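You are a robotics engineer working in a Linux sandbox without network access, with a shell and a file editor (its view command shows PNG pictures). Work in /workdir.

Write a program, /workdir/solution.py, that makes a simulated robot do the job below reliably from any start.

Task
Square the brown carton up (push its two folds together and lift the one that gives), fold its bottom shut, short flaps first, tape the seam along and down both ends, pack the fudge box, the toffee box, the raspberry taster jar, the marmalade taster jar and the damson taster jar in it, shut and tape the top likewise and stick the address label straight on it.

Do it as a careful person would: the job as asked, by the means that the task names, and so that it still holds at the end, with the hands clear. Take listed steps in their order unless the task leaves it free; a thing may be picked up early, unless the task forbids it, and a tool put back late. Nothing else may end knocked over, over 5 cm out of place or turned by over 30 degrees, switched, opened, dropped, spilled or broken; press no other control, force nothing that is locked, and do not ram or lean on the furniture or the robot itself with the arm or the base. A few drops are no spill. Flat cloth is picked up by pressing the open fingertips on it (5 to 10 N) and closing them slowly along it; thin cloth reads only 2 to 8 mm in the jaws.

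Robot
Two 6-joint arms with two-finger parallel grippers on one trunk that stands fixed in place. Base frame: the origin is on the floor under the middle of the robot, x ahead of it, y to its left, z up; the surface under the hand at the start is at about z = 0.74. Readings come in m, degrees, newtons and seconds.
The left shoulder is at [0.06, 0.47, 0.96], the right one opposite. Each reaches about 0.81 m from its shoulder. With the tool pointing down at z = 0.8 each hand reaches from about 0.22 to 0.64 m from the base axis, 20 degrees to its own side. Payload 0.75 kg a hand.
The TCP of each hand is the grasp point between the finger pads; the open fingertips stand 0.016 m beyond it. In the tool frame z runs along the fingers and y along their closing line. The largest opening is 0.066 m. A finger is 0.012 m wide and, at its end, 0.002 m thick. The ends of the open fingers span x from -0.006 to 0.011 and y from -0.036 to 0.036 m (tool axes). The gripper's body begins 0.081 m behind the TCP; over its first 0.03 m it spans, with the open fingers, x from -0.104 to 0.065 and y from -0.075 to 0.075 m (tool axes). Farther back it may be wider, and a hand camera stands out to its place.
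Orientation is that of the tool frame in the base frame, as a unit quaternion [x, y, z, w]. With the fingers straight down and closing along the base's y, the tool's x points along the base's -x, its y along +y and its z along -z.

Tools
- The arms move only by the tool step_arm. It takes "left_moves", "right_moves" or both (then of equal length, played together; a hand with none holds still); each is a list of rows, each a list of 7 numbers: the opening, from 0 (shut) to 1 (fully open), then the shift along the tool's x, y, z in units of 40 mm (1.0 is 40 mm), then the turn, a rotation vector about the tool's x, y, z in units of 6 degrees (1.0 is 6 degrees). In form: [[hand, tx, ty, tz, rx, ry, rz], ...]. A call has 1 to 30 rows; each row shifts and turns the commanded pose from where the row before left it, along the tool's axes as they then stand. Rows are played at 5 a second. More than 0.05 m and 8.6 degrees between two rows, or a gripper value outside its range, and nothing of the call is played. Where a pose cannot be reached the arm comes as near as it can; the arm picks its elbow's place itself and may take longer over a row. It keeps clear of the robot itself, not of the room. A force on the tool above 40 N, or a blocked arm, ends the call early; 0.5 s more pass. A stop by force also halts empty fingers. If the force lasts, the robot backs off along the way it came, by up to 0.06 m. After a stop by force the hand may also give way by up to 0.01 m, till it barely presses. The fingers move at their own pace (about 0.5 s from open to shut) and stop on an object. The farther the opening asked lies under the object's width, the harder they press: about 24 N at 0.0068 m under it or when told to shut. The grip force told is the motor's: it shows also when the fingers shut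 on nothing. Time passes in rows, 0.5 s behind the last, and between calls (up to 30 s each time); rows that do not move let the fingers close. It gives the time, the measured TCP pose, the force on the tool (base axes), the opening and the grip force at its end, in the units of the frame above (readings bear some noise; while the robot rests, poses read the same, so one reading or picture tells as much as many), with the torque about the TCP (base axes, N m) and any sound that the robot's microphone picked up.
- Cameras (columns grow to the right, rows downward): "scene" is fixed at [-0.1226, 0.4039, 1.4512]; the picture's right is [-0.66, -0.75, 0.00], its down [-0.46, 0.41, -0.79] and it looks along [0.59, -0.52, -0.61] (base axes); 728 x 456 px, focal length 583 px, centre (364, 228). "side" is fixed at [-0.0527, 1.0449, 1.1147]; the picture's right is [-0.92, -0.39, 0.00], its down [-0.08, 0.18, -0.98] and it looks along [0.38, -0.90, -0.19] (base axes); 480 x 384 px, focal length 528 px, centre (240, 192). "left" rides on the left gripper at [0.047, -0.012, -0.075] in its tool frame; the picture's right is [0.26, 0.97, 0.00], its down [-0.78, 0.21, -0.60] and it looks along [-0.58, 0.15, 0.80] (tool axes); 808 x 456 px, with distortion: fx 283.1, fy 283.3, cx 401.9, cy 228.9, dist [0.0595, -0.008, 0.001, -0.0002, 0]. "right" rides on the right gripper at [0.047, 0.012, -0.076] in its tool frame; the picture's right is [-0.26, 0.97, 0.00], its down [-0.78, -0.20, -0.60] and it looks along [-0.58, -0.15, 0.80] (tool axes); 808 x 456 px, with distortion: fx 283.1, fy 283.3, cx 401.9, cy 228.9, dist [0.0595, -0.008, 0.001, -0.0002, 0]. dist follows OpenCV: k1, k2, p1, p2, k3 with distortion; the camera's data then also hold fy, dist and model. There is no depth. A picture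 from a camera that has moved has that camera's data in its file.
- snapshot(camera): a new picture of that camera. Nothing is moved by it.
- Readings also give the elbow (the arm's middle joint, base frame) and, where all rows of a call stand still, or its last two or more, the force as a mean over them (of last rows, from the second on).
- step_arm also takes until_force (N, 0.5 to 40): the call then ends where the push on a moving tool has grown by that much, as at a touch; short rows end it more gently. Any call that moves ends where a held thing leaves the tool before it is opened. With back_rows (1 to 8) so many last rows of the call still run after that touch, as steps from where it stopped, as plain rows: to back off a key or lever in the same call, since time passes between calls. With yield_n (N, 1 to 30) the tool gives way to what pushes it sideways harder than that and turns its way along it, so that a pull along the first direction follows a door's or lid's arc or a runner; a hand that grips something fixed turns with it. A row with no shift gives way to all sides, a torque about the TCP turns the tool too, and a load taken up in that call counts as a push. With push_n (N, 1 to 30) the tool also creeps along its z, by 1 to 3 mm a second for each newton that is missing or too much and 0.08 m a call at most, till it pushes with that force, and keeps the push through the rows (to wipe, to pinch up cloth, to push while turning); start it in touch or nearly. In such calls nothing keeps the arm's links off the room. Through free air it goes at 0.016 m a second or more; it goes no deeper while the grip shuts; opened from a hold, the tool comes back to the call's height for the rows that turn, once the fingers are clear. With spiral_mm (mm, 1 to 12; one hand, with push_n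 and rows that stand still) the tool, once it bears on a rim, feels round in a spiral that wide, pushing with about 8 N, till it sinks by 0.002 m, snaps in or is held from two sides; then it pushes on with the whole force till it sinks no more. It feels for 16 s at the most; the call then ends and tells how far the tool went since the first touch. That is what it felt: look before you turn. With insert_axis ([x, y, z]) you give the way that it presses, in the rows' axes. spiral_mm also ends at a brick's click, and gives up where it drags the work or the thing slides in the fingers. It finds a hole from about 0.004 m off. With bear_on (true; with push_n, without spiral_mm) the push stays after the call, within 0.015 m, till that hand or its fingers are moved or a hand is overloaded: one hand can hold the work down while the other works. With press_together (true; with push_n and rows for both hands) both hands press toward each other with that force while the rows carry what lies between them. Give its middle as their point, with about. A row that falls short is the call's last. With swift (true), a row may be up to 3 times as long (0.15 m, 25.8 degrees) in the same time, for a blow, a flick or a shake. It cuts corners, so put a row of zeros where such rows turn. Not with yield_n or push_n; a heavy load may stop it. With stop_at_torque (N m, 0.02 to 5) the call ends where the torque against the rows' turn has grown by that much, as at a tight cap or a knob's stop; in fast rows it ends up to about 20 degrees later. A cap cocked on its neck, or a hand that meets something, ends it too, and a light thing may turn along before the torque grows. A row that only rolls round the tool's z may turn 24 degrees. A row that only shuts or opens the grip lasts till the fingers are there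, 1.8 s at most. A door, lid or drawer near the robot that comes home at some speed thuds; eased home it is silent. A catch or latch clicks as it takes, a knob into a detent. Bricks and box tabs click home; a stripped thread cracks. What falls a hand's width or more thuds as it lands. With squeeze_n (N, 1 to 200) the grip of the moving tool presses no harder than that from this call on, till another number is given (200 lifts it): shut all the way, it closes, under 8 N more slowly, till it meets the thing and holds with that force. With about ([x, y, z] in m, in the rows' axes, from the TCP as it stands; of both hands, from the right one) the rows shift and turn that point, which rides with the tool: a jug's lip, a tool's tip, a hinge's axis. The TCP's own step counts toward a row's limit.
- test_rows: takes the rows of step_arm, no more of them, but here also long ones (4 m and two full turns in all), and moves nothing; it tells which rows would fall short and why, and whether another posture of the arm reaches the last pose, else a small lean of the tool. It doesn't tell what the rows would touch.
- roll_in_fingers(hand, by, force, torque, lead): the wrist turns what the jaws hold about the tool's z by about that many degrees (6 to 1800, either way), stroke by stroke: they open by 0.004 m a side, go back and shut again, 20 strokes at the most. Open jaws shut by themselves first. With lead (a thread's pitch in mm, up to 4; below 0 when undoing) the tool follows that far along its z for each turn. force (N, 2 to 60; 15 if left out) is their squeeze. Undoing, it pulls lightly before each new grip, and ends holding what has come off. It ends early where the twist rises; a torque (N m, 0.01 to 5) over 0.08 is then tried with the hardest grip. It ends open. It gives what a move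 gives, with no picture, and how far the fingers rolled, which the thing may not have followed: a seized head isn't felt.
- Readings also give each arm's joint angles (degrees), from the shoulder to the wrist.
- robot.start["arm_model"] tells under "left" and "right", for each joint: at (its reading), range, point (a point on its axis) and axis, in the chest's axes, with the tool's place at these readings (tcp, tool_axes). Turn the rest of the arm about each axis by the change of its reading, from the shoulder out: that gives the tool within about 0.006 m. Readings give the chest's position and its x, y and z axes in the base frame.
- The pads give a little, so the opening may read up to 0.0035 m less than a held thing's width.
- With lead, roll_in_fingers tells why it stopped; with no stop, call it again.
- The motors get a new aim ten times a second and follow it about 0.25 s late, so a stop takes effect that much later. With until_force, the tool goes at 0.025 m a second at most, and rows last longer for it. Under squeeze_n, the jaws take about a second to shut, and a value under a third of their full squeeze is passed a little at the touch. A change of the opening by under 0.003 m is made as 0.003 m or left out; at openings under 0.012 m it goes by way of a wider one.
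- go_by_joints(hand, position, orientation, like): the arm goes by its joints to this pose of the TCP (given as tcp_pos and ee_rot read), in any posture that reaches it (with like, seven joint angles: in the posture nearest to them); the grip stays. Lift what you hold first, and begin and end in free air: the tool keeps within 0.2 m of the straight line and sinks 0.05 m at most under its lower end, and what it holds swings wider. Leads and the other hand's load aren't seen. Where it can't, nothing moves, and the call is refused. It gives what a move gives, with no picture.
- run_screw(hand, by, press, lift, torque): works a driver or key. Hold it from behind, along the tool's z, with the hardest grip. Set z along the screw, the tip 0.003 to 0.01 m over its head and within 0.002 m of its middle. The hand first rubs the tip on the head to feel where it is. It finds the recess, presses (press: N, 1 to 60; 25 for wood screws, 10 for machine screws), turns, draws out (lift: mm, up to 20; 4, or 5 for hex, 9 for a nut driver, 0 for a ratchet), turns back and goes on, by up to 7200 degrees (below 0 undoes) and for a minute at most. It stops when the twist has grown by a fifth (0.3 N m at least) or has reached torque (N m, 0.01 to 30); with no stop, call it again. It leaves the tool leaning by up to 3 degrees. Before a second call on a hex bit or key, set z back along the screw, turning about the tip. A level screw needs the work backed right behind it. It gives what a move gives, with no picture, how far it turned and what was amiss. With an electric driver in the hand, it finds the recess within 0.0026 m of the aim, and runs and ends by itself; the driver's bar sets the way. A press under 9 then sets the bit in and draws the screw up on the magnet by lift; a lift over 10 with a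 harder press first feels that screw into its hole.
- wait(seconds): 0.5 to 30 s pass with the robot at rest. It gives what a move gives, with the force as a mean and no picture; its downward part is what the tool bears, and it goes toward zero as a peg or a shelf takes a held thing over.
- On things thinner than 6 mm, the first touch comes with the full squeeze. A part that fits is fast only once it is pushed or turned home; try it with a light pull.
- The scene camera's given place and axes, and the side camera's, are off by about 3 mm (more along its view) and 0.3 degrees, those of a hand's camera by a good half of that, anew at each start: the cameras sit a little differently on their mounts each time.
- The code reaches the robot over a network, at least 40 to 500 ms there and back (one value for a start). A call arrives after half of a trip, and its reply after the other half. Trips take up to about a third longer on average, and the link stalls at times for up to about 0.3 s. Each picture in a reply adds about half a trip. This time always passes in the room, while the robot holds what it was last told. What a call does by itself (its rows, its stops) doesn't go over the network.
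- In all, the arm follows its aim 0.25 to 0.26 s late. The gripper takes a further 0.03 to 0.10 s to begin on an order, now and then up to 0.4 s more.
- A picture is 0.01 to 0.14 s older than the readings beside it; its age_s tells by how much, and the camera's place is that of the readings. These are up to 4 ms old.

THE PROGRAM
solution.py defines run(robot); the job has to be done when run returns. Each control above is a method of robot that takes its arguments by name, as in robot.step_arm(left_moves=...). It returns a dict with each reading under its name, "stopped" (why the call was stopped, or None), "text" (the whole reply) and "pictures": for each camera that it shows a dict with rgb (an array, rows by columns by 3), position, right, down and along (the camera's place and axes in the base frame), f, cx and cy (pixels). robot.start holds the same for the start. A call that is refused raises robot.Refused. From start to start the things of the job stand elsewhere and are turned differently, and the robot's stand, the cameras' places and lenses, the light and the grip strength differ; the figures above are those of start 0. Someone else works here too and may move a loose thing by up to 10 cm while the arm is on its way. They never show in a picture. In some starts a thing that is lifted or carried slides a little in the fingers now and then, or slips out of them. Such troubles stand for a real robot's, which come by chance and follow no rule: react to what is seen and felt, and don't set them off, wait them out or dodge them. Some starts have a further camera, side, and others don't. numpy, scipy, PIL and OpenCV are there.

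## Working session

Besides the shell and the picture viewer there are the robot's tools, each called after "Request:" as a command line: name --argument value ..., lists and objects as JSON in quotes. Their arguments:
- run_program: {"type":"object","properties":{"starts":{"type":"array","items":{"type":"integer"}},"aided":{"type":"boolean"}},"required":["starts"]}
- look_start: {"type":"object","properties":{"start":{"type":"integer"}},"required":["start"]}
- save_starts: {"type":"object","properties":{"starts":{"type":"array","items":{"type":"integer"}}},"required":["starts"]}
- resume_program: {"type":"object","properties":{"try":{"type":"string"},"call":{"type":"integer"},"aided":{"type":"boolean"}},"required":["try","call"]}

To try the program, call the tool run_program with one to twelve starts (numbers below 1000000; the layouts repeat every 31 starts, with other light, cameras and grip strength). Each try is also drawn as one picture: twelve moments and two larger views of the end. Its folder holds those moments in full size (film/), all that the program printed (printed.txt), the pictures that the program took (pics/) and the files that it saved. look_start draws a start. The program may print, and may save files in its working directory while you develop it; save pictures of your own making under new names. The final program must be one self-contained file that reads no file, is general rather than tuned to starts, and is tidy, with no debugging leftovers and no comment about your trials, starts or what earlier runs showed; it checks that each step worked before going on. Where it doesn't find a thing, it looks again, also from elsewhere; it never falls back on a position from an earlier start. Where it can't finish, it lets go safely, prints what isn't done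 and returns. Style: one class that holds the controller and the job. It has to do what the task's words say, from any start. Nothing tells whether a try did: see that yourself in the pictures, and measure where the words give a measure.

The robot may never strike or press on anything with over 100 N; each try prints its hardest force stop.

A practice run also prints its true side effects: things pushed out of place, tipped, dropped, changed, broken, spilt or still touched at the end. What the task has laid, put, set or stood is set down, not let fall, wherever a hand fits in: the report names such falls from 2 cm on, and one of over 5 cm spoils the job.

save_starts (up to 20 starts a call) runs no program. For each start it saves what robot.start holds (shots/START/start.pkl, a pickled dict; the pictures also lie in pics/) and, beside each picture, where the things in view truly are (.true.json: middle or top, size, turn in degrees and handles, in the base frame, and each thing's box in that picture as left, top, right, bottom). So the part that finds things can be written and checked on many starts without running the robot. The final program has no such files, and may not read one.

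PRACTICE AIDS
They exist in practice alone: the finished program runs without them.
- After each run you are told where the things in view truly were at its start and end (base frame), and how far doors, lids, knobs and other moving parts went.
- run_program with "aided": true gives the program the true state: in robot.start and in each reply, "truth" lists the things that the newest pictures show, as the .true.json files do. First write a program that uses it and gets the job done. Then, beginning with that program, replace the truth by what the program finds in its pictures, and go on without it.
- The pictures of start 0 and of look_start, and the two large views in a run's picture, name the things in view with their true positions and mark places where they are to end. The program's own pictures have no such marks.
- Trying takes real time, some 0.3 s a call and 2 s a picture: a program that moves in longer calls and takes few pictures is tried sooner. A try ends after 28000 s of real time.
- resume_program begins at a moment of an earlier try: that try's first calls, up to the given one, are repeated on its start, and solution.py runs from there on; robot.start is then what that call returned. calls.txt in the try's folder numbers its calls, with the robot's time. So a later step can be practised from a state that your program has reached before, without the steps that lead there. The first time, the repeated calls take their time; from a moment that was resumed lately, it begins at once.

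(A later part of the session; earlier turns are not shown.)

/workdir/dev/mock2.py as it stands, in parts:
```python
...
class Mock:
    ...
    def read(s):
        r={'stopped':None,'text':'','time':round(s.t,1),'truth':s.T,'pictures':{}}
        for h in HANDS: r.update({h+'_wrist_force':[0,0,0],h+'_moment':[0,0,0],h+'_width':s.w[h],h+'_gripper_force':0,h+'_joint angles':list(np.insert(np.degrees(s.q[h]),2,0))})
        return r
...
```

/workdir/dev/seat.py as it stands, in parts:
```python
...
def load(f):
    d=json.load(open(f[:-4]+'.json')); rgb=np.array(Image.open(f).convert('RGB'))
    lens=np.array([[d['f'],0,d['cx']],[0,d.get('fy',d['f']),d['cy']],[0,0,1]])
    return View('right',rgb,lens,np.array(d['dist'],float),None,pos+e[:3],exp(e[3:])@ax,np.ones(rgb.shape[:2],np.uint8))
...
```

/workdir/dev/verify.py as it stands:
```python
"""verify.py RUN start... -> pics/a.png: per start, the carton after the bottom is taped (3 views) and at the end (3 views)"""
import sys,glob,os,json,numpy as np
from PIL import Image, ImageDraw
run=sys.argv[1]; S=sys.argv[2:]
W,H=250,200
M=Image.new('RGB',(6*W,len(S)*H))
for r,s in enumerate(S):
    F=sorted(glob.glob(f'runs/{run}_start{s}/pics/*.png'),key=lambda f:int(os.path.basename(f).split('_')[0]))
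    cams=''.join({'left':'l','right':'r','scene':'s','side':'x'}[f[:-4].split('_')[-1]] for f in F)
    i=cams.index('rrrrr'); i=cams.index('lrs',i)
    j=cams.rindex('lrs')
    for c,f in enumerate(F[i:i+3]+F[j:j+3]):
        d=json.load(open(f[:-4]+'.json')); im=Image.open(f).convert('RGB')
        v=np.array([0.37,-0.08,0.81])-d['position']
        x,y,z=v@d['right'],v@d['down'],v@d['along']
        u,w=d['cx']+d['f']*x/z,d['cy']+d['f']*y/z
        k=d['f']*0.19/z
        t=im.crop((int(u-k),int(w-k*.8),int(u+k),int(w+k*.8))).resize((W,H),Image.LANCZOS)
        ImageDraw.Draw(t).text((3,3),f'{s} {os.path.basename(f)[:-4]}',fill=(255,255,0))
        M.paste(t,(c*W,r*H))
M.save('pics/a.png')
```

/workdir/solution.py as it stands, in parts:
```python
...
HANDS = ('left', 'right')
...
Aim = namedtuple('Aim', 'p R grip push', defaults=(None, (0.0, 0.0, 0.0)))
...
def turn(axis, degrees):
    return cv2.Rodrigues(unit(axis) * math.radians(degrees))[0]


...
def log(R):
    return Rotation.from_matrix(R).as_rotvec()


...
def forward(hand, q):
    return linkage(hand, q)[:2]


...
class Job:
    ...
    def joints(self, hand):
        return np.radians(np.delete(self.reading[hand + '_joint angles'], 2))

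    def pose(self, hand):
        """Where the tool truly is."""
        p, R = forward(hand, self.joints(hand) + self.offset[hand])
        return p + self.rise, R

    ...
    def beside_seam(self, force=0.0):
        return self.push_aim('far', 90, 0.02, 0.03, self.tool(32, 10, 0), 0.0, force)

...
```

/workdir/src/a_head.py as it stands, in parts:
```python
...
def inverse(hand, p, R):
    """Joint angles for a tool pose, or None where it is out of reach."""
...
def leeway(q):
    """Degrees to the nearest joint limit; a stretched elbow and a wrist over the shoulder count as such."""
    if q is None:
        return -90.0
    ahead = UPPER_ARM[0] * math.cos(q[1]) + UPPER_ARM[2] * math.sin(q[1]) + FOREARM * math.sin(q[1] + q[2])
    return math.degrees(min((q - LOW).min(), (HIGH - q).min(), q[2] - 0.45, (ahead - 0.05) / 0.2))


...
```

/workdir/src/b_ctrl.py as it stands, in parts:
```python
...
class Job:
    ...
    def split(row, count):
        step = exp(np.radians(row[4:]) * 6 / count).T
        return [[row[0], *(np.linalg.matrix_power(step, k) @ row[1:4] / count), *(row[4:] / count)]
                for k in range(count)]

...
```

View /workdir/runs/089_start237/film.png

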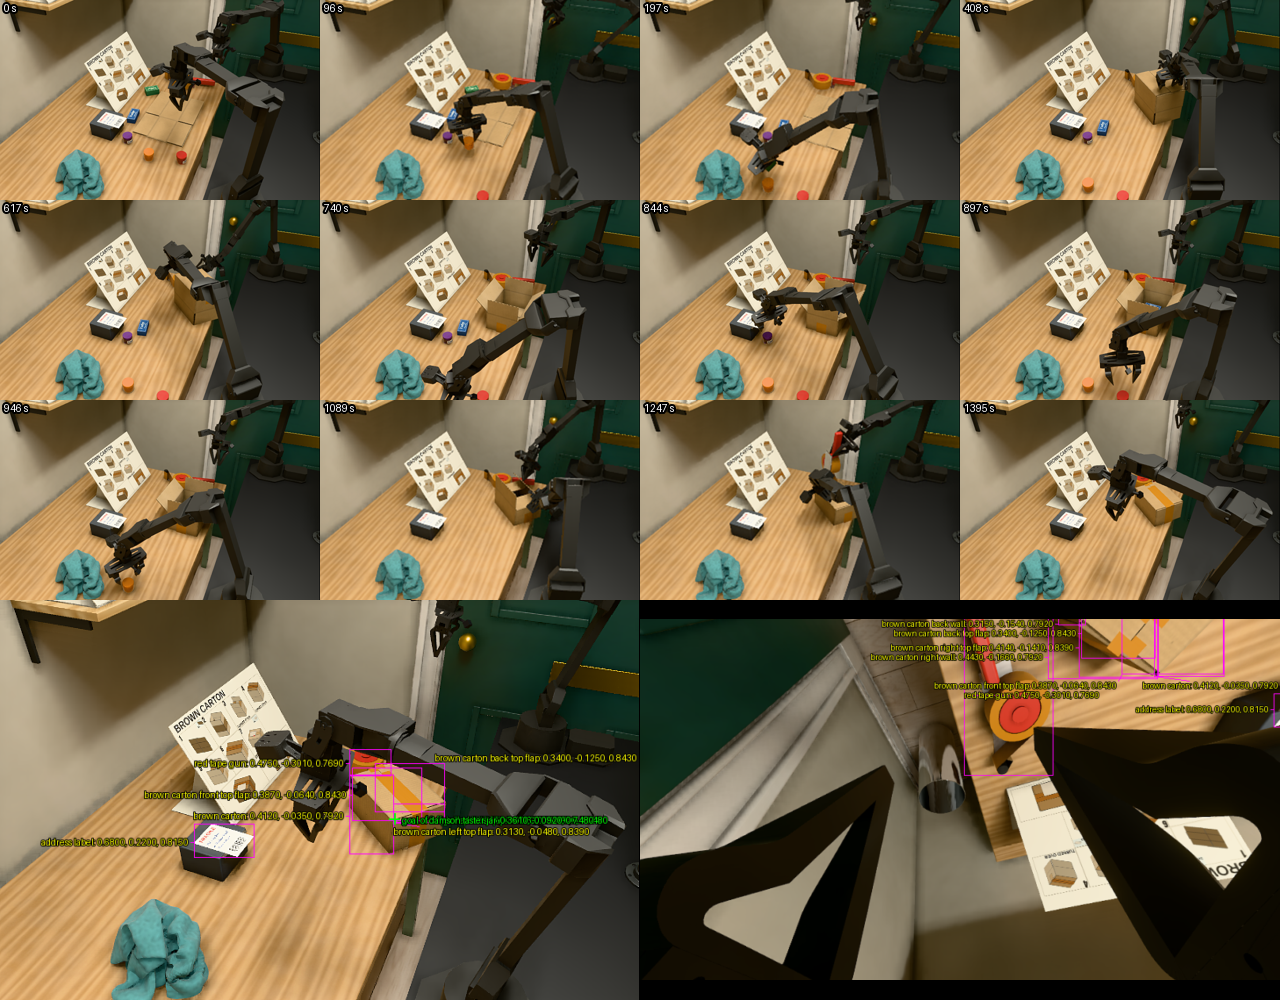

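View /workdir/pics/a.png

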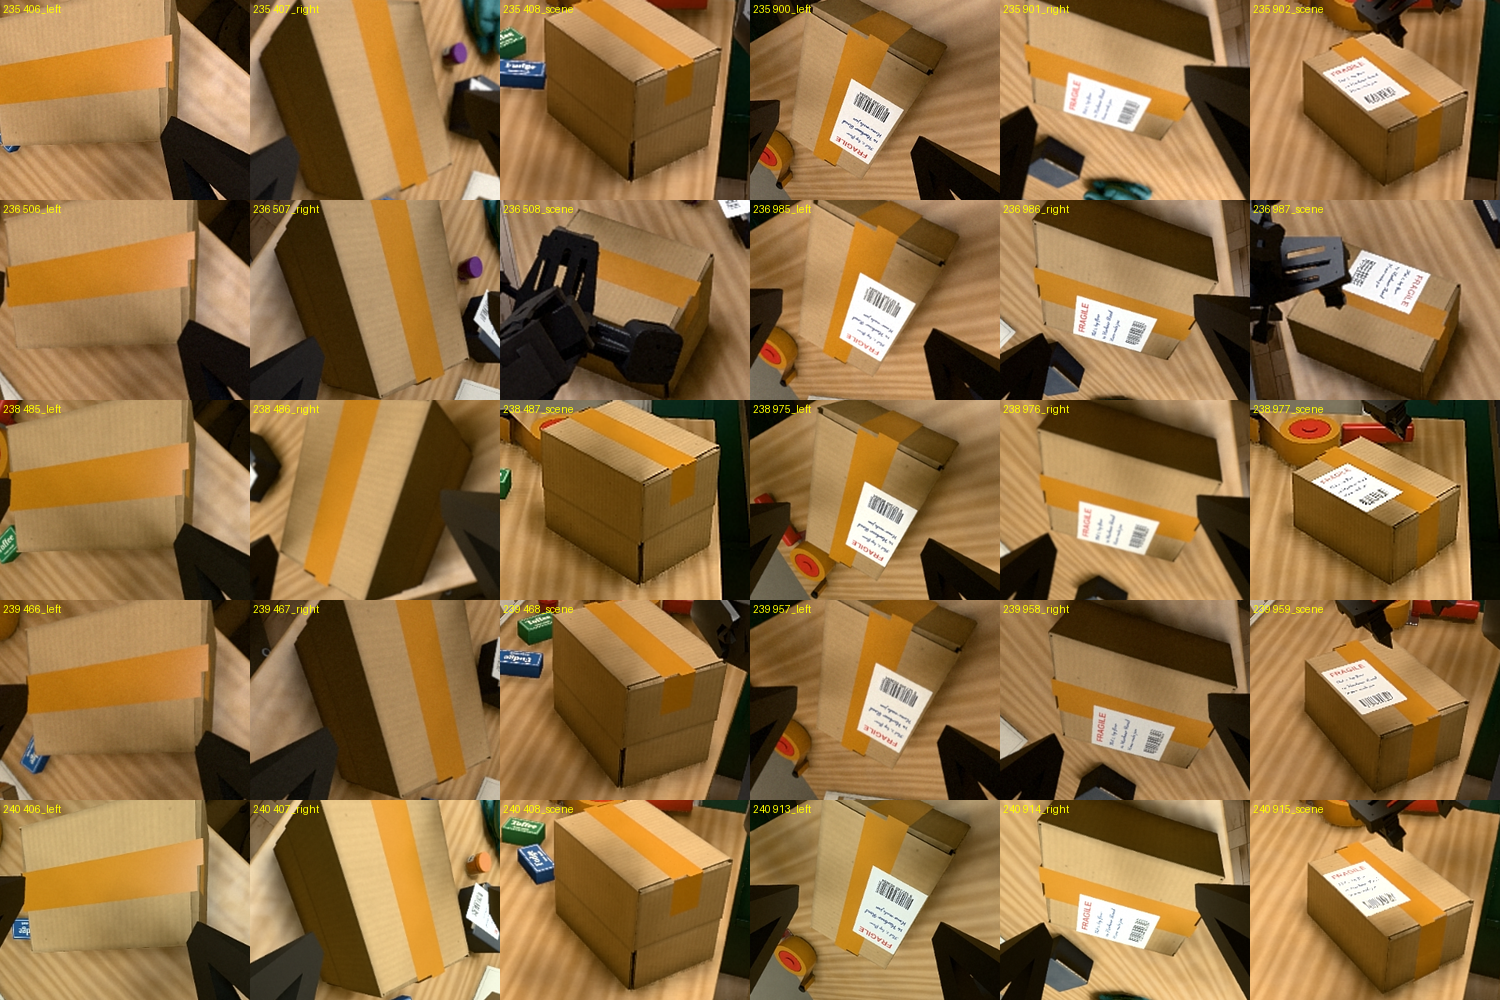

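```bash
cd /workdir && ls -ld --time-style=full-iso runs/089* | cut -c35-; grep -h -B1 "fell short" runs/*/log.txt runs/0[0-8]*/printed.txt 2>/dev/null | grep -v "^--" | cut -c1-190 | sort | uniq -c | head -20; ls runs/089_start237/film; ls runs/089_start237/pics | grep png | sort -n | tail -16 | tr '\n' ' '; grep -n "STRETCHES" -A8 src/a_head.py | head -30; python3 - <<'E'
import glob,json,os,numpy as np
for s in (237,236,243):
    F=sorted(glob.glob(f'runs/089_start{s}/pics/*_right.json'),key=lambda f:int(os.path.basename(f).split('_')[0]))
    print(s)
    for f in (F[-14:] if s==237 else F[-18:-5]):
        d=json.load(open(f)); print(' ',os.path.basename(f),np.round(d['position'],3),np.round(d['along'],2),d.get('time'))
E
```

```text
-01-01 03:28:58.752623379 +0000 runs/089_start235
-01-01 03:31:43.364629396 +0000 runs/089_start236
-01-01 03:27:06.228619267 +0000 runs/089_start237
-01-01 03:29:36.852624772 +0000 runs/089_start238
-01-01 03:27:47.980620793 +0000 runs/089_start239
-01-01 03:29:13.224623908 +0000 runs/089_start240
-01-01 03:34:22.824635224 +0000 runs/089_start241
-01-01 03:28:11.276621644 +0000 runs/089_start242
-01-01 03:30:24.436626511 +0000 runs/089_start243
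-01-01 03:28:05.228621423 +0000 runs/089_start244
      1     raise Mishap(self.reading['stopped'] or 'a move fell short')
      1     self.break_off(HANDS, self.reading['stopped'] or 'a move fell short')
      1   File "solution.py", line 627, in follow
      1 249 407s    ! right hand out of reach, approached as far as the arm can: row 1 (row 1: the arm can't take that pose from this posture; short by 0.0 m and 3.0 degrees)
      1 249 409s harness a move fell short
      1 330 488s WARN failed w
      4 Mishap: a move fell short.
      1 Mishap: the tape gun has slipped in the fingers.
00_0s.png
01_96s.png
02_197s.png
03_408s.png
04_617s.png
05_740s.png
06_844s.png
07_897s.png
08_946s.png
09_1089s.png
10_1247s.png
11_1395s.png
708_right.png 709_scene.png 712_right.png 713_scene.png 722_right.png 728_right.png 748_right.png 785_right.png 789_right.png 794_right.png 830_right.png 856_right.png 860_right.png 876_right.png 886_right.png 887_scene.png 63:STRETCHES = (Stretch([(-END - 0.025, -0.04, 53), (-END - 0.012, -0.05, 54)],
64-                     [(-END, up, 55) for up in np.linspace(-0.05, -0.006, 5)], 6, 1.8, 3),
65-             Stretch([(-END - 0.006, 0.018, 40), (-0.1, 0.024, 15), (-0.099, 0.022, -10)],
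66-                     [(along, 0.012, -10) for along in np.linspace(-0.099, -0.055, 5)], 0, 9, 3),
67-             Stretch([(-0.049, 0.022, -10)], [(along, 0.012, -10) for along in np.linspace(-0.049, 0.097, 14)], 0, 9, 9),
68-             Stretch([(0.11, 0.022, -25), (END + 0.01, 0.014, -48), (END + 0.009, -0.004, -67)],
69-                     [(END, up, -68 - up * 130) for up in np.linspace(-0.004, -0.048, 5)], -6, 1.8, 3))
70-
71-# What is packed: its size, the squeeze that it bears, and the places for its kind in the order of filling.
237
  672_right.json [ 0.235 -0.263  1.092] [ 0.33  0.68 -0.66] None
  708_right.json [ 0.431 -0.335  0.914] [ 0.15  0.19 -0.97] None
  712_right.json [ 0.438 -0.333  0.885] [ 0.09  0.17 -0.98] None
  722_right.json [ 0.428 -0.343  0.92 ] [ 0.15  0.18 -0.97] None
  728_right.json [ 0.557 -0.363  0.884] [ 0.54  0.8  -0.25] None
  748_right.json [ 0.382 -0.215  1.084] [ 0.77  0.61 -0.2 ] None
  785_right.json [ 0.35  -0.18   1.077] [ 0.76  0.62 -0.18] None
  789_right.json [ 0.35  -0.176  1.093] [ 0.76  0.62 -0.18] None
  794_right.json [ 0.349 -0.185  1.054] [ 0.75  0.66 -0.01] None
  830_right.json [0.092 0.045 0.942] [0.68 0.71 0.18] None
  856_right.json [0.109 0.04  0.906] [0.7  0.67 0.26] None
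  860_right.json [0.094 0.042 0.956] [0.69 0.67 0.25] None
  876_right.json [ 0.422 -0.332  0.935] [ 0.16  0.21 -0.96] None
  886_right.json [ 0.427 -0.333  0.922] [ 0.16  0.19 -0.97] None
236
  687_right.json [ 0.252 -0.178  1.089] [ 0.58  0.5  -0.65] None
  721_right.json [ 0.252 -0.18   1.089] [ 0.58  0.5  -0.64] None
  735_right.json [ 0.253 -0.179  1.092] [ 0.52  0.61 -0.59] None
  754_right.json [ 0.232 -0.26   1.093] [ 0.34  0.71 -0.62] None
  771_right.json [ 0.232 -0.26   1.093] [ 0.34  0.71 -0.62] None
  808_right.json [ 0.371 -0.489  0.915] [ 0.14  0.18 -0.97] None
  812_right.json [ 0.381 -0.488  0.885] [ 0.07  0.18 -0.98] None
  820_right.json [ 0.368 -0.489  0.921] [ 0.14  0.16 -0.98] None
  824_right.json [ 0.554 -0.342  0.882] [ 0.63  0.75 -0.18] None
  844_right.json [ 0.384 -0.211  1.064] [ 0.76  0.65 -0.04] None
  865_right.json [ 0.347 -0.176  1.062] [ 0.75  0.66 -0.06] None
  900_right.json [0.078 0.037 0.937] [0.71 0.69 0.17] None
  929_right.json [ 0.365 -0.486  0.922] [ 0.14  0.18 -0.97] None
243
  572_right.json [ 0.258 -0.173  1.089] [ 0.6   0.51 -0.62] None
  603_right.json [ 0.258 -0.173  1.087] [ 0.6   0.51 -0.62] None
  635_right.json [ 0.258 -0.174  1.091] [ 0.6   0.51 -0.62] None
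  649_right.json [ 0.258 -0.175  1.09 ] [ 0.53  0.63 -0.56] None
  670_right.json [ 0.231 -0.252  1.09 ] [ 0.47  0.69 -0.56] None
  705_right.json [ 0.382 -0.478  0.911] [ 0.12  0.17 -0.98] None
  709_right.json [ 0.392 -0.476  0.882] [ 0.06  0.17 -0.98] None
  718_right.json [ 0.379 -0.481  0.915] [ 0.11  0.15 -0.98] None
  723_right.json [ 0.566 -0.355  0.888] [ 0.58  0.77 -0.24] None
  746_right.json [ 0.39  -0.2    1.081] [ 0.78  0.6  -0.18] None
  766_right.json [ 0.348 -0.169  1.081] [ 0.78  0.61 -0.16] None
  803_right.json [0.084 0.056 0.935] [0.82 0.57 0.02] None
  842_right.json [ 0.373 -0.474  0.918] [ 0.13  0.17 -0.98] None
```

```bash
cd /workdir && export OMP_NUM_THREADS=1; python3 dev/verify.py 089 241 242 243 244; sed -n '/    def solve(/,/    def follow(/p;/    def break_off/,/    def grip(/p' src/b_ctrl.py | head -130; grep -n "def settle" -A16 src/b_ctrl.py | head -5; grep -n "go_by_joints\|until_force" src/*.py
```

```text
    def solve(self, hand, aim):
        q = inverse(hand, aim.p - self.rise, aim.R)
        if leeway(q) < -12 or (q < LOW - 0.06).any() or (q > HIGH + 0.05).any():
            raise Mishap(f'the {hand} hand cannot reach {np.round(aim.p, 3)}')
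        return q

    def rows(self, hand, path, postures):
        """Rows for step_arm that lead the joints by their friction and by the force to be exerted."""
        rows = []
        for aim, before, q in zip(path, postures, postures[1:]):
            self.lag[hand] = np.clip(self.lag[hand] + (q - before) / 0.003, -1, 1)
            p, R, points, axes = linkage(hand, q)
            torque = np.cross(axes, p + R @ self.contact[hand] - points) @ aim.push
            command = q - self.offset[hand] + self.lag[hand] * PLAY + self.trim[hand] + torque / STIFFNESS
            grip = self.aim[hand].grip if aim.grip is None else aim.grip
            (p0, R0), (p1, R1) = forward(hand, self.command[hand]), forward(hand, command)
            rows.append([grip, *(R0.T @ (p1 - p0) / 0.04), *(np.degrees(log(R0.T @ R1)) / 6)])
            self.command[hand], self.aim[hand] = command, aim._replace(grip=grip)
        return np.array(rows)

    def follow(self, paths, **options):
    def break_off(self, hands, reason):
        """The robot has given up the hands' commands and holds them where they are."""
        for h in hands:
            self.command[h], self.lag[h], self.trim[h] = self.joints(h), np.zeros(6), np.zeros(6)
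            self.aim[h] = Aim(*self.pose(h), self.aim[h].grip)
        raise Mishap(reason)

    @staticmethod
    def split(row, count):
        step = exp(np.radians(row[4:]) * 6 / count).T
        return [[row[0], *(np.linalg.matrix_power(step, k) @ row[1:4] / count), *(row[4:] / count)]
                for k in range(count)]

    def move(self, speed=0.15, hold=0, options=None, **aims):
        """Straight moves through an aim or a list of aims for each hand given, in step with each other."""
        aims = {h: a if isinstance(a, list) else [a] for h, a in aims.items()}
        paths, last = {h: [] for h in aims}, dict(self.aim)
        for k in range(max(map(len, aims.values()))):
            goal = {h: a[min(k, len(a) - 1)] for h, a in aims.items()}
            count = max(math.ceil(max(np.linalg.norm(a.p - last[h].p) * 5 / speed,
                                      np.linalg.norm(log(last[h].R.T @ a.R)) / min(0.13, 0.04 + speed),
                                      np.linalg.norm(np.subtract(a.push, last[h].push)) / 3, 0.5))
                        for h, a in goal.items())
            for h, a in goal.items():
                paths[h] += [between(last[h], a, (i + 1) / count) for i in range(count)]
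            last = goal
        return self.follow({h: p + p[-1:] * hold for h, p in paths.items()}, **(options or {}))

    def settle(self, *hands, within=0.0015):
        """Takes out what the joints still lag behind their aim in free air."""
        for _ in range(3):
            late = [h for h in hands if np.linalg.norm(self.behind(h)) > within]
            if not late:
                return
            for h in late:
                error = self.solve(h, self.aim[h]) - self.joints(h) - self.offset[h]
                error[np.abs(error) < 0.0012] = 0
                same = np.sign(error) * self.lag[h] > 0.5
                self.trim[h] = np.clip(self.trim[h] + 0.8 * error * same, -0.03, 0.03)
                self.lag[h] = np.where(error == 0, self.lag[h], np.sign(error))
            self.follow({h: [self.aim[h]] * 2 for h in late})

    def grip(self, hand, opening, **options):
138:    def settle(self, *hands, within=0.0015):
139-        """Takes out what the joints still lag behind their aim in free air."""
140-        for _ in range(3):
141-            late = [h for h in hands if np.linalg.norm(self.behind(h)) > within]
142-            if not late:
```

View /workdir/pics/a.png

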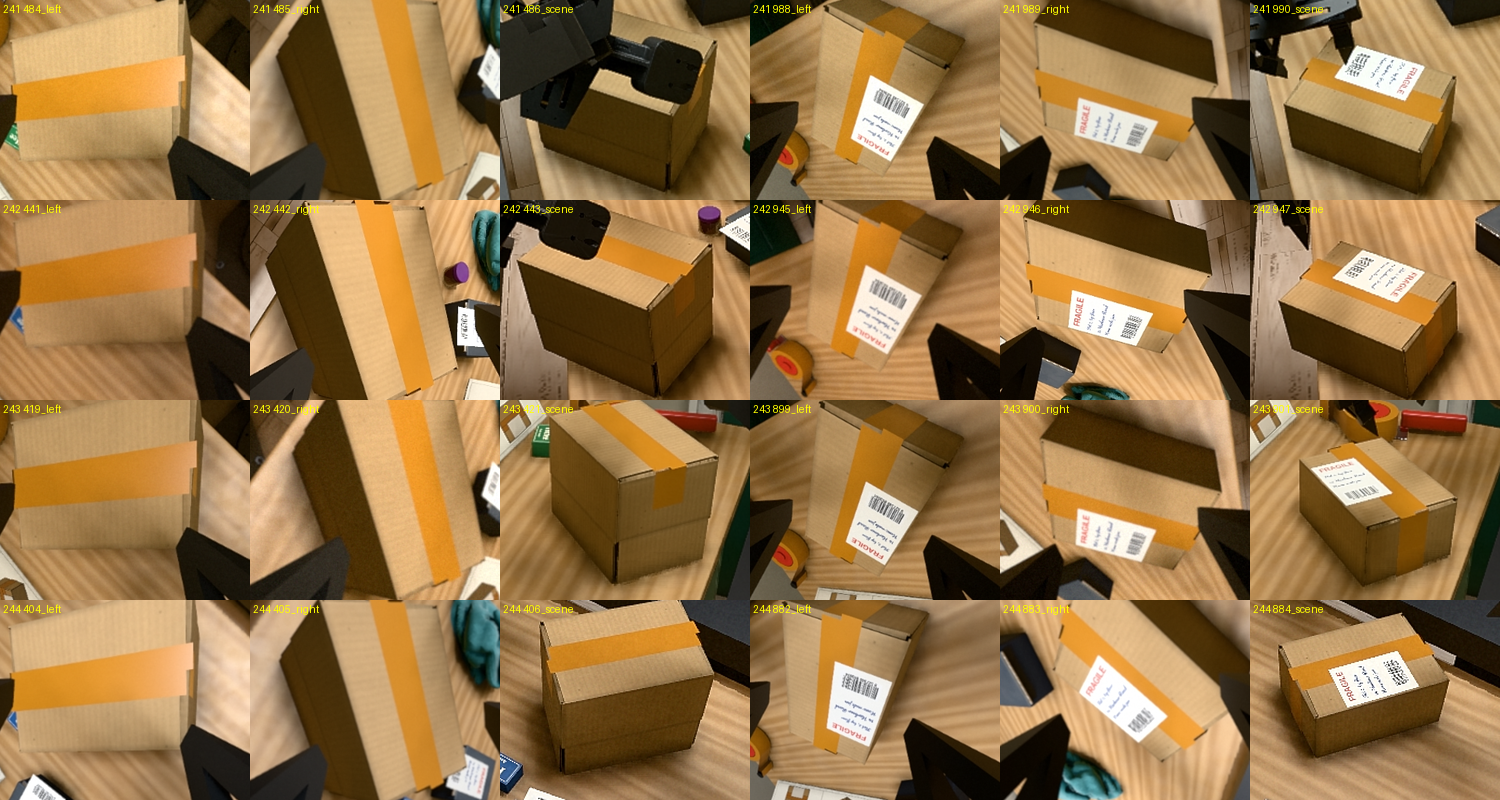

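```bash
cd /workdir && export OMP_NUM_THREADS=1; grep -n "^def leeway" -A8 src/a_head.py; grep -n "^def inverse" -A26 src/a_head.py; python3 - <<'E'
import glob,json,os,numpy as np,runpy
g=runpy.run_path('solution.py'); inverse,leeway=g['inverse'],g['leeway']
C=np.array([[-0.26,0.97,0],[-0.78,-0.20,-0.60],[-0.58,-0.15,0.80]]).T; u,_,v=np.linalg.svd(C); C=u@v
def q(f):
    d=json.load(open(f)); A=np.array([d['right'],d['down'],d['along']]).T; R=A@C.T; p=d['position']-R@[0.047,0.012,-0.076]
    q=inverse('right',p,R); return p,R,q
for s in range(235,245):
    F=sorted(glob.glob(f'runs/089_start{s}/pics/*_right.json'),key=lambda f:int(os.path.basename(f).split('_')[0]))
    for f in F:
        if json.load(open(f))['position'][0]<0.135 and json.load(open(f))['position'][1]>-0.05:
            p,R,Q=q(f); print(s,os.path.basename(f)[:4],p.round(3),R[:,2].round(2),np.degrees(Q).round(),round(leeway(Q),1))
print(np.degrees(g['LOW']),np.degrees(g['HIGH']))
E
grep -h -B3 -A3 "out of reach" runs/083_start203/log.txt | cut -c1-170 | head -24
```

```text
173:def leeway(q):
174-    """Degrees to the nearest joint limit; a stretched elbow and a wrist over the shoulder count as such."""
175-    if q is None:
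176-        return -90.0
177-    ahead = UPPER_ARM[0] * math.cos(q[1]) + UPPER_ARM[2] * math.sin(q[1]) + FOREARM * math.sin(q[1] + q[2])
178-    return math.degrees(min((q - LOW).min(), (HIGH - q).min(), q[2] - 0.45, (ahead - 0.05) / 0.2))
179-
180-
181-def shell(x, y, z, pitch=0.014):
158:def inverse(hand, p, R):
159-    """Joint angles for a tool pose, or None where it is out of reach."""
160-    s, w = -SIDE[hand], p - R[:, 2] * WRIST - shoulder(hand)
161-    upper, crank = np.linalg.norm(UPPER_ARM), math.atan2(UPPER_ARM[0], UPPER_ARM[2])
162-    c = (w @ w - upper ** 2 - FOREARM ** 2) / (2 * upper * FOREARM)
163-    if abs(c) > 1:
164-        return None
165-    bend = math.acos(c)
166-    lean = math.atan2(math.hypot(w[0], w[1]), w[2]) - math.atan2(FOREARM * math.sin(bend), upper + FOREARM * c)
167-    heading = math.atan2(w[1], w[0])
168-    M = (spin(2, heading) @ spin(1, lean + bend - math.pi / 2)).T @ R @ FLANGE.T
169-    return np.array([s * heading, lean - crank, bend + crank, s * math.atan2(M[1, 0], -M[2, 0]),
170-                     math.acos(np.clip(M[0, 0], -1, 1)), s * math.atan2(M[0, 1], M[0, 2])])
171-
172-
173-def leeway(q):
174-    """Degrees to the nearest joint limit; a stretched elbow and a wrist over the shoulder count as such."""
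175-    if q is None:
176-        return -90.0
177-    ahead = UPPER_ARM[0] * math.cos(q[1]) + UPPER_ARM[2] * math.sin(q[1]) + FOREARM * math.sin(q[1] + q[2])
178-    return math.degrees(min((q - LOW).min(), (HIGH - q).min(), q[2] - 0.45, (ahead - 0.05) / 0.2))
179-
180-
181-def shell(x, y, z, pitch=0.014):
182-    """Points on the faces of a box with the given extents."""
183-    axes = [np.linspace(a, b, max(2, math.ceil((b - a) / pitch) + 1)) for a, b in (x, y, z)]
184-    grid = np.stack(np.meshgrid(*axes, indexing='ij'), -1).reshape(-1, 3)
235 357_ [0.161 0.085 1.019] [ 0.96 -0.07 -0.28] [ 99.  53.  39. -72. 102.  22.] 12.7
235 817_ [0.166 0.087 0.94 ] [ 0.96 -0.03 -0.26] [ 99.  56.  51. -72.  95.  35.] 10.3
236 471_ [0.15  0.102 1.016] [ 0.94  0.23 -0.24] [101.  42.  63. -77.  84.  34.] 23.8
236 900_ [0.146 0.096 0.948] [ 0.94  0.26 -0.23] [101.  45.  71. -80.  81.  48.] 20.5
237 371_ [0.158 0.104 1.026] [ 0.97  0.04 -0.26] [ 99.  52.  41. -75.  96.  20.] 13.5
237 830_ [0.157 0.105 0.954] [ 0.95  0.26 -0.19] [100.  47.  69. -83.  80.  43.] 19.1
237 856_ [0.176 0.097 0.926] [ 0.97  0.24 -0.11] [ 98.  50.  71. -87.  82.  52.] 15.6
237 860_ [0.161 0.099 0.974] [ 0.96  0.24 -0.11] [100.  46.  69. -86.  84.  45.] 19.8
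238 438_ [0.155 0.1   1.007] [ 0.94  0.17 -0.3 ] [100.  44.  59. -73.  86.  30.] 21.9
238 897_ [0.161 0.09  0.929] [ 0.94  0.23 -0.27] [ 99.  46.  72. -78.  79.  45.] 20.1
239 428_ [0.156 0.111 1.009] [ 0.93  0.08 -0.35] [ 99.  52.  41. -69.  93.  17.] 13.7
239 842_ [0.153 0.097 0.928] [ 0.93  0.07 -0.37] [100.  53.  55. -68.  88.  30.] 13.2
239 873_ [0.162 0.093 0.906] [ 0.96  0.14 -0.24] [100.  53.  64. -77.  85.  44.] 12.7
240 317_ [0.149 0.101 1.018] [ 0.95  0.22 -0.23] [101.  42.  63. -78.  84.  34.] 23.7
240 321_ [0.139 0.11  1.023] [ 0.95  0.22 -0.23] [102.  45.  57. -77.  86.  31.] 21.3
240 326_ [0.145 0.099 1.008] [ 0.94  0.25 -0.22] [101.  41.  67. -79.  83.  36.] 24.7
240 330_ [0.135 0.108 1.014] [ 0.94  0.25 -0.22] [102.  43.  62. -78.  84.  34.] 22.5
240 369_ [0.149 0.099 1.008] [ 0.95  0.21 -0.24] [101.  43.  63. -77.  85.  34.] 22.9
240 832_ [0.155 0.09  0.933] [ 0.94  0.21 -0.25] [100.  47.  71. -78.  81.  45.] 19.2
241 446_ [0.147 0.102 1.025] [ 0.95  0.25 -0.2 ] [101.  41.  65. -80.  83.  34.] 24.9
241 866_ [0.141 0.108 0.951] [ 0.94  0.28 -0.19] [102.  47.  68. -82.  81.  44.] 18.6
241 870_ [0.131 0.115 1.002] [ 0.94  0.27 -0.19] [102.  46.  61. -80.  83.  35.] 20.5
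241 906_ [0.142 0.104 0.94 ] [ 0.94  0.28 -0.2 ] [101.  48.  70. -82.  80.  45.] 18.3
242 403_ [0.148 0.099 1.025] [ 0.97  0.08 -0.25] [101.  49.  48. -75.  94.  29.] 17.1
242 853_ [0.155 0.091 0.941] [ 0.96  0.07 -0.27] [100.  52.  57. -73.  90.  39.] 13.7
243 377_ [0.16  0.11  1.008] [ 0.94  0.04 -0.33] [ 99.  54.  38. -70.  95.  21.] 11.9
243 803_ [0.161 0.103 0.933] [ 0.94  0.07 -0.34] [ 99.  54.  52. -70.  89.  34.] 11.5
244 355_ [0.153 0.1   1.017] [ 0.96  0.11 -0.26] [100.  47.  52. -75.  91.  21.] 18.6
244 785_ [0.148 0.095 0.943] [ 0.94  0.23 -0.24] [101.  47.  70. -79.  81.  38.] 19.5
[-170. -100.    5. -170.   10. -170.] [170.  66. 170. 170. 123. 170.]
123 199s gun taken l[334,507,1065] b[3,-1,-3] r[590,-373,864] b[4,0,7] w21.7 | w=2 c[304,13,742] y-77 t0 
125 200s seat [ 0.4 10.2  1.  -0.3 -1. ] 0.4
125 200s drop 1 from 0.075
129 210s    ! right hand out of reach, approached as far as the arm can: row 3 (row 3: the arm would meet the robot's body; short by 0.018 m and 0.0 degrees)
131 211s TRUE dropped ('[400,-315,825]', 17, 113) home [445,-343] 12
131 211s WARN recover gun taken test
136 216s    ! right hand out of reach, approached as far as the arm can: row 2 (row 2: the arm would meet the robot's body; short by 0.018 m and 0.0 degrees)
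137 217s    ! heard: thud
141 224s find tape gun  moved[-83,-98] q[0.39 0.94 1.38] err[4,-1] 1.1
141 224s   check: the tape gun cannot be taken where it has fallen [2,3,3]w66 [-21,17,54]w66
141 224s WARN recover gun taken the tape gun cannot be taken where it has fallen
147 235s    ! right hand out of reach, approached as far as the arm can: row 5 (row 5: the arm would meet the robot's body; short by 0.007 m and 3.0 degrees)
151 238s find tape gun  moved[-1,0] q[0.4  0.96 1.89] err[3,-1] 1.1
151 238s   check: the tape gun cannot be taken where it has fallen [-1,1,7]w66 [-42,-6,36]w66
151 238s WARN failed n return_gun
```

```bash
cd /workdir && export OMP_NUM_THREADS=1; sed -n '/^class Job/,/    def solve(/p' bak/final_089.py | head -60; grep -n "^def forward" -A4 bak/final_089.py; grep -n "^WRIST\|WRIST" bak/final_089.py | head -3
cp bak/final_089.py solution.py; cat >> solution.py <<'E'


def run(robot):
    j = Job(robot)
    j.rim, j.yaw = np.array([0.362, -0.092, 0.843]), 48
    left = j.beside_seam(10)
    def rows(hand, poses):
        p0, R0 = j.pose(hand); out = []
        for p1, R1 in poses:
            out.append([0.3, *(R0.T @ (p1 - p0) / 0.04), *(np.degrees(log(R0.T @ R1)) / 6)]); p0, R0 = p1, R1
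        return np.array(out).tolist()
    def way(hand, aim):
        q0, q1 = j.joints(hand), inverse(hand, aim.p, aim.R)
        return [forward(hand, q0 + (q1 - q0) * t) for t in np.linspace(0.1, 1, 10)]
    R237 = forward('right', np.radians([98, 50, 71, -87, 82, 52]))[1]
    for both in (0, 1):
        for x, dp in ((0.176, 0), (0.15, 0), (0.2, 0), (0.176, 7), (0.176, -7), (0.15, 7)):
            R = turn(np.cross(Z, R237[:, 2]), dp) @ R237
            top = Aim(np.array([x, 0.1, 1.02]), R, 0)
            poses = way('right', top) + [(top.p - Z * 0.01 * k, R) for k in range(1, 17)]
            m = dict(right_moves=rows('right', poses))
            if both:
                w = way('left', left); m['left_moves'] = rows('left', w + w[-1:] * 16)
            try: t = robot.test_rows(**m)['text']
            except Exception as e: t = repr(e)
            print(both, x, round(R[2, 2], 2), t[:330].replace('\n', ' | '))
E
python3 -c "
import runpy,numpy as np
g=runpy.run_path('solution.py'); print('ok')"
```

```text
class Job:
    def __init__(self, robot):
        self.robot, self.reading = robot, robot.start
        self.offset = {h: np.zeros(6) for h in HANDS}       # true joint angles less their readings
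        self.rise = np.zeros(3)                             # where the arms truly stand, less where they are said to
        self.command = {h: self.joints(h) for h in HANDS}   # what the robot holds, as it reads joints
        self.lag = {h: np.zeros(6) for h in HANDS}          # which way each joint moved last
        self.trim = {h: np.zeros(6) for h in HANDS}
        self.aim = {h: Aim(*self.pose(h), 1.0) for h in HANDS}
        self.contact = {h: Z * TIP for h in HANDS}          # where a hand exerts its force, in its own frame
        self.load = {h: np.empty((0, 3)) for h in HANDS}    # points on what a hand carries
        self.blocks = {'table': [slab((-0.5, 1.5), (-1.5, 1.5), (0, TABLE))], 'stand': [slab((-0.6, 0.18), (-0.6, 0.6), (0, 0.83))]}
        self.held = dict.fromkeys(HANDS)
        self.level = dict.fromkeys(HANDS, 0.0)              # where each hand feels the table, less its height
        self.places, self.packed, self.keep_out, self.room = {}, [], [], None
        self.opened, self.rim, self.yaw, self.flaps = 0, None, 0.0, dict(UNFOLDED)
        self.turning, self.squaring, self.workplace, self.bow = None, None, None, 0
        self.gun_place, self.gun_home = None, None          # where the gun belongs; the aim for taking or laying it
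        self.gun_out, self.gun_fallen = False, False        # whether it has yet to be laid back, and to be looked for
        self.gun_axes, self.gun_width, self.seat, self.rips = None, 0.0, np.zeros(5), 0
        self.untaped, self.weight = [], None                # stretches of the seam; the aim that holds the flaps down
        self.taken_from, self.swing, self.labelled, self.undone = {}, None, False, []
        self.random = np.random.default_rng(0)
        self.mount, self.mount_error = {}, {camera: np.zeros(6) for camera in (*HANDS, 'scene')}
        for h in HANDS:
            p, R = forward(h, np.radians(np.delete(robot.start['arm_model'][h]['at'], 2)))
            data = robot.start['pictures'][h]
            self.mount[h] = R.T @ (data['position'] - p), R.T @ camera_axes(data)

    @staticmethod
    def check(condition, complaint):
        if not condition:
            raise Mishap(complaint)

    # ---------------------------------------------------------------- moving the arms

    def joints(self, hand):
        return np.radians(np.delete(self.reading[hand + '_joint angles'], 2))

    def pose(self, hand):
        """Where the tool truly is."""
        p, R = forward(hand, self.joints(hand) + self.offset[hand])
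        return p + self.rise, R

    def point(self, hand, on_tool):
        p, R = self.pose(hand)
        return p + R @ on_tool

    def behind(self, hand):
        """How far the fingertips, or the working end of what they hold, stay behind their aim."""
        aim, contact = self.aim[hand], self.contact[hand]
        return aim.p + aim.R @ contact - self.point(hand, contact)

    def width(self, hand):
        return self.reading[hand + '_width']

    def free_hands(self):
        return [h for h in HANDS if not self.held[h]]

    def solve(self, hand, aim):
154:def forward(hand, q):
155-    return linkage(hand, q)[:2]
156-
157-
158-def inverse(hand, p, R):
25:UPPER_ARM, FOREARM, WRIST = np.array([0.06, 0.0, 0.3]), 0.3, 0.1997
151:    return wrist + R[:, 2] * WRIST, R, points, axes
160:    s, w = -SIDE[hand], p - R[:, 2] * WRIST - shoulder(hand)
ok
```

Request:
resume_program --try "089_start237" --call 1 --aided true

```text
start 237: the program crashed; ended at 2 s after 0 calls; force stops 0; side effects: none; picture: runs/090_start237/film.png
truly, at the start (base frame, m): brown carton middle [0.47, 0.085, 0.742], turned -90.0 degrees; fudge box middle [0.64, 0.092, 0.754], turned -79.0 degrees; brown carton inside top [0.425, 0.085, 0.818], turned -90.0 degrees; toffee box middle [0.645, -0.145, 0.757], turned 40.0 degrees; raspberry taster jar middle [0.322, 0.265, 0.761], turned -81.0 degrees; marmalade taster jar middle [0.455, 0.303, 0.761], turned 38.0 degrees; damson taster jar middle [0.586, 0.25, 0.761], turned -91.0 degrees; address label middle [0.68, 0.22, 0.815], turned -90.0 degrees; brown carton back bottom flap middle [0.381, -0.065, 0.751], turned to 0.0 degrees (shut 90.0, open 0.0); brown carton left bottom flap middle [0.385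, 0.115, 0.748], turned to 0.0 degrees (shut 90.0, open 0.0); brown carton back wall middle [0.47, -0.065, 0.751], turned to 178.0 degrees (shut 90.0, open 0.0); brown carton front bottom flap middle [0.381, 0.085, 0.742], turned to 0.0 degrees (shut 90.0, open 0.0); brown carton left wall middle [0.47, 0.115, 0.748], turned to 2.0 degrees (shut 90.0, open 0.0); brown carton left top flap middle [0.555, 0.115, 0.748], turned to 0.0 degrees (shut 90.0, open 0.0); brown carton back top flap middle [0.559, -0.065, 0.751], turned to 0.0 degrees (shut 90.0, open 0.0); brown carton front top flap middle [0.559, 0.085, 0.742], turned to 0.0 degrees (shut 90.0, open 0.0)
truly, at the end (base frame, m): brown carton middle [0.47, 0.085, 0.742], turned -90.0 degrees; fudge box middle [0.64, 0.092, 0.754], turned -79.0 degrees; brown carton inside top [0.425, 0.085, 0.818], turned -90.0 degrees; toffee box middle [0.645, -0.145, 0.757], turned 40.0 degrees; raspberry taster jar middle [0.322, 0.265, 0.761], turned -81.0 degrees; marmalade taster jar middle [0.455, 0.303, 0.761], turned 38.0 degrees; damson taster jar middle [0.586, 0.25, 0.761], turned -91.0 degrees; address label middle [0.68, 0.22, 0.815], turned -90.0 degrees; brown carton left bottom flap middle [0.385, 0.115, 0.748], turned to 0.0 degrees (shut 90.0, open 0.0); brown carton back bottom flap middle [0.381, -0.065, 0.751], turned to 0.0 degrees (shut 90.0, open 0.0); brown carton left wall middle [0.47, 0.115, 0.748], turned to 2.0 degrees (shut 90.0, open 0.0); brown carton front bottom flap middle [0.381, 0.085, 0.742], turned to 0.0 degrees (shut 90.0, open 0.0); brown carton back wall middle [0.47, -0.065, 0.751], turned to 178.0 degrees (shut 90.0, open 0.0); red tape gun middle [0.479, -0.301, 0.769], turned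 10.0 degrees; brown carton left top flap middle [0.555, 0.115, 0.748], turned to 0.0 degrees (shut 90.0, open 0.0); brown carton back top flap middle [0.559, -0.065, 0.751], turned to 0.0 degrees (shut 90.0, open 0.0)
truly, parts that move: brown carton back bottom flap turns from 90 (shut) to 0 (open) degrees: 0 at the start, 0 to 0 on the way, 0 at the end; brown carton left bottom flap turns from 90 (shut) to 0 (open) degrees: 0 at the start, 0 to 0 on the way, 0 at the end; brown carton back wall turns from 90 (shut) to 0 (open) degrees: 178 at the start, 178 to 178 on the way, 178 at the end; brown carton front bottom flap turns from 90 (shut) to 0 (open) degrees: 0 at the start, 0 to 0 on the way, 0 at the end; brown carton left wall turns from 90 (shut) to 0 (open) degrees: 2 at the start, 2 to 2 on the way, 2 at the end; brown carton left top flap turns from 90 (shut) to 0 (open) degrees: 0 at the start, 0 to 0 on the way, 0 at the end; brown carton back top flap turns from 90 (shut) to 0 (open) degrees: 0 at the start, 0 to 0 on the way, 0 at the end; brown carton front top flap turns from 90 (shut) to 0 (open) degrees: 0 at the start, 0 to 0 on the way, 0 at the end
Traceback (most recent call last):
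  File "solution.py", line 2129, in run
    j = Job(robot)
  File "solution.py", line 588, in __init__
    data = robot.start['pictures'][h]
           ~~~~~~~~~~~~~~~~~~~~~~~^^^
KeyError: 'left'
```

```bash
cd /workdir && python3 - <<'E'
s=open('solution.py').read()
s=s.replace("    j = Job(robot)\n    j.rim","""    robot.start['pictures'] = {h: dict(position=np.zeros(3), right=X, down=Y, along=Z) for h in HANDS}
    robot.start.setdefault('arm_model', {h: dict(at=robot.start[h + '_joint angles']) for h in HANDS})
    j = Job(robot)
    j.rim""")
open('solution.py','w').write(s)
E
python3 - <<'E'
import runpy,pickle
g=runpy.run_path('/workdir/solution.py')
class R:
    start=pickle.load(open('/workdir/shots/0/start.pkl','rb'))
    def test_rows(self,**m): return {'text':str({k:len(v) for k,v in m.items()})}
g['run'](R())
E
```

```text
0 0.176 -0.12 {'right_moves': 26}
0 0.15 -0.12 {'right_moves': 26}
0 0.2 -0.12 {'right_moves': 26}
0 0.176 -0.24 {'right_moves': 26}
0 0.176 0.01 {'right_moves': 26}
0 0.15 -0.24 {'right_moves': 26}
1 0.176 -0.12 {'right_moves': 26, 'left_moves': 26}
1 0.15 -0.12 {'right_moves': 26, 'left_moves': 26}
1 0.2 -0.12 {'right_moves': 26, 'left_moves': 26}
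1 0.176 -0.24 {'right_moves': 26, 'left_moves': 26}
1 0.176 0.01 {'right_moves': 26, 'left_moves': 26}
1 0.15 -0.24 {'right_moves': 26, 'left_moves': 26}
```

Request:
resume_program --try "089_start237" --call 1 --aided true

```text
start 237: the program ran to its end; ended at 3 s after 12 calls; force stops 0; side effects: none; picture: runs/091_start237/film.png
truly, at the start (base frame, m): brown carton middle [0.47, 0.085, 0.742], turned -90.0 degrees; fudge box middle [0.64, 0.092, 0.754], turned -79.0 degrees; brown carton inside top [0.425, 0.085, 0.818], turned -90.0 degrees; toffee box middle [0.645, -0.145, 0.757], turned 40.0 degrees; raspberry taster jar middle [0.322, 0.265, 0.761], turned -81.0 degrees; marmalade taster jar middle [0.455, 0.303, 0.761], turned 38.0 degrees; damson taster jar middle [0.586, 0.25, 0.761], turned -91.0 degrees; address label middle [0.68, 0.22, 0.815], turned -90.0 degrees; brown carton back bottom flap middle [0.381, -0.065, 0.751], turned to 0.0 degrees (shut 90.0, open 0.0); brown carton left bottom flap middle [0.385, 0.115, 0.748], turned to 0.0 degrees (shut 90.0, open 0.0); brown carton back wall middle [0.47, -0.065, 0.751], turned to 178.0 degrees (shut 90.0, open 0.0); brown carton front bottom flap middle [0.381, 0.085, 0.742], turned to 0.0 degrees (shut 90.0, open 0.0); brown carton left wall middle [0.47, 0.115, 0.748], turned to 2.0 degrees (shut 90.0, open 0.0); brown carton left top flap middle [0.555, 0.115, 0.748], turned to 0.0 degrees (shut 90.0, open 0.0); brown carton back top flap middle [0.559, -0.065, 0.751], turned to 0.0 degrees (shut 90.0, open 0.0); brown carton front top flap middle [0.559, 0.085, 0.742], turned to 0.0 degrees (shut 90.0, open 0.0)
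truly, at the end (base frame, m): brown carton middle [0.47, 0.085, 0.742], turned -90.0 degrees; fudge box middle [0.64, 0.092, 0.754], turned -79.0 degrees; brown carton inside top [0.425, 0.085, 0.818], turned -90.0 degrees; toffee box middle [0.645, -0.145, 0.757], turned 40.0 degrees; raspberry taster jar middle [0.322, 0.265, 0.761], turned -81.0 degrees; marmalade taster jar middle [0.455, 0.303, 0.761], turned 38.0 degrees; damson taster jar middle [0.586, 0.25, 0.761], turned -91.0 degrees; address label middle [0.68, 0.22, 0.815], turned -90.0 degrees; brown carton left bottom flap middle [0.385, 0.115, 0.748], turned to 0.0 degrees (shut 90.0, open 0.0); brown carton back bottom flap middle [0.381, -0.065, 0.751], turned to 0.0 degrees (shut 90.0, open 0.0); brown carton left wall middle [0.47, 0.115, 0.748], turned to 2.0 degrees (shut 90.0, open 0.0); brown carton front bottom flap middle [0.381, 0.085, 0.742], turned to 0.0 degrees (shut 90.0, open 0.0); brown carton back wall middle [0.47, -0.065, 0.751], turned to 178.0 degrees (shut 90.0, open 0.0); red tape gun middle [0.479, -0.301, 0.769], turned 10.0 degrees; brown carton left top flap middle [0.555, 0.115, 0.748], turned to 0.0 degrees (shut 90.0, open 0.0); brown carton back top flap middle [0.559, -0.065, 0.751], turned to 0.0 degrees (shut 90.0, open 0.0)
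truly, parts that move: brown carton back bottom flap turns from 90 (shut) to 0 (open) degrees: 0 at the start, 0 to 0 on the way, 0 at the end; brown carton left bottom flap turns from 90 (shut) to 0 (open) degrees: 0 at the start, 0 to 0 on the way, 0 at the end; brown carton back wall turns from 90 (shut) to 0 (open) degrees: 178 at the start, 178 to 178 on the way, 178 at the end; brown carton front bottom flap turns from 90 (shut) to 0 (open) degrees: 0 at the start, 0 to 0 on the way, 0 at the end; brown carton left wall turns from 90 (shut) to 0 (open) degrees: 2 at the start, 2 to 2 on the way, 2 at the end; brown carton left top flap turns from 90 (shut) to 0 (open) degrees: 0 at the start, 0 to 0 on the way, 0 at the end; brown carton back top flap turns from 90 (shut) to 0 (open) degrees: 0 at the start, 0 to 0 on the way, 0 at the end; brown carton front top flap turns from 90 (shut) to 0 (open) degrees: 0 at the start, 0 to 0 on the way, 0 at the end
rt by 0.01 m and 0.0 degrees; no clear posture reaches the last pose from here)
0 0.2 -0.12 right hand would fall short: row 24, 25, 26 (row 24: the arm would meet the robot's body; short by 0.009 m and 0.0 degrees; no clear posture reaches the last pose from here; it does with the tool turned by [-6.0, 27.0, 12.0] degrees about the base axes)
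0 0.176 -0.24 right hand would fall short: row 25, 26 (row 25: the arm would meet the robot's body; short by 0.009 m and 0.0 degrees; no clear posture reaches the last pose from here; it does with the tool turned by [-4.0, 27.0, 11.0] degrees about the base axes)
0 0.176 0.01 right hand would fall short: row 23, 24, 25, 26 (row 23: the arm would meet the robot's body; short by 0.012 m and 0.0 degrees; no clear posture reaches the last pose from here)
0 0.15 -0.24 right hand would fall short: row 25, 26 (row 25: the arm would meet the robot's body; short by 0.01 m and 0.0 degrees; no clear posture reaches the last pose from here; it does with the tool turned by [-4.0, 27.0, 11.0] degrees about the base axes)
1 0.176 -0.12 right hand would fall short: row 24, 25, 26 (row 24: the arm would meet the robot's body; short by 0.009 m and 0.0 degrees; no clear posture reaches the last pose from here; it does with the tool turned by [-6.0, 27.0, 12.0] degrees about the base axes)
1 0.15 -0.12 right hand would fall short: row 24, 25, 26 (row 24: the arm would meet the robot's body; short by 0.01 m and 0.0 degrees; no clear posture reaches the last pose from here)
1 0.2 -0.12 right hand would fall short: row 24, 25, 26 (row 24: the arm would meet the robot's body; short by 0.009 m and 0.0 degrees; no clear posture reaches the last pose from here; it does with the tool turned by [-6.0, 27.0, 12.0] degrees about the base axes)
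1 0.176 -0.24 right hand would fall short: row 25, 26 (row 25: the arm would meet the robot's body; short by 0.009 m and 0.0 degrees; no clear posture reaches the last pose from here; it does with the tool turned by [-4.0, 27.0, 11.0] degrees about the base axes)
1 0.176 0.01 right hand would fall short: row 23, 24, 25, 26 (row 23: the arm would meet the robot's body; short by 0.012 m and 0.0 degrees; no clear posture reaches the last pose from here)
1 0.15 -0.24 right hand would fall short: row 25, 26 (row 25: the arm would meet the robot's body; short by 0.01 m and 0.0 degrees; no clear posture reaches the last pose from here; it does with the tool turned by [-4.0, 27.0, 11.0] degrees about the base axes)
```

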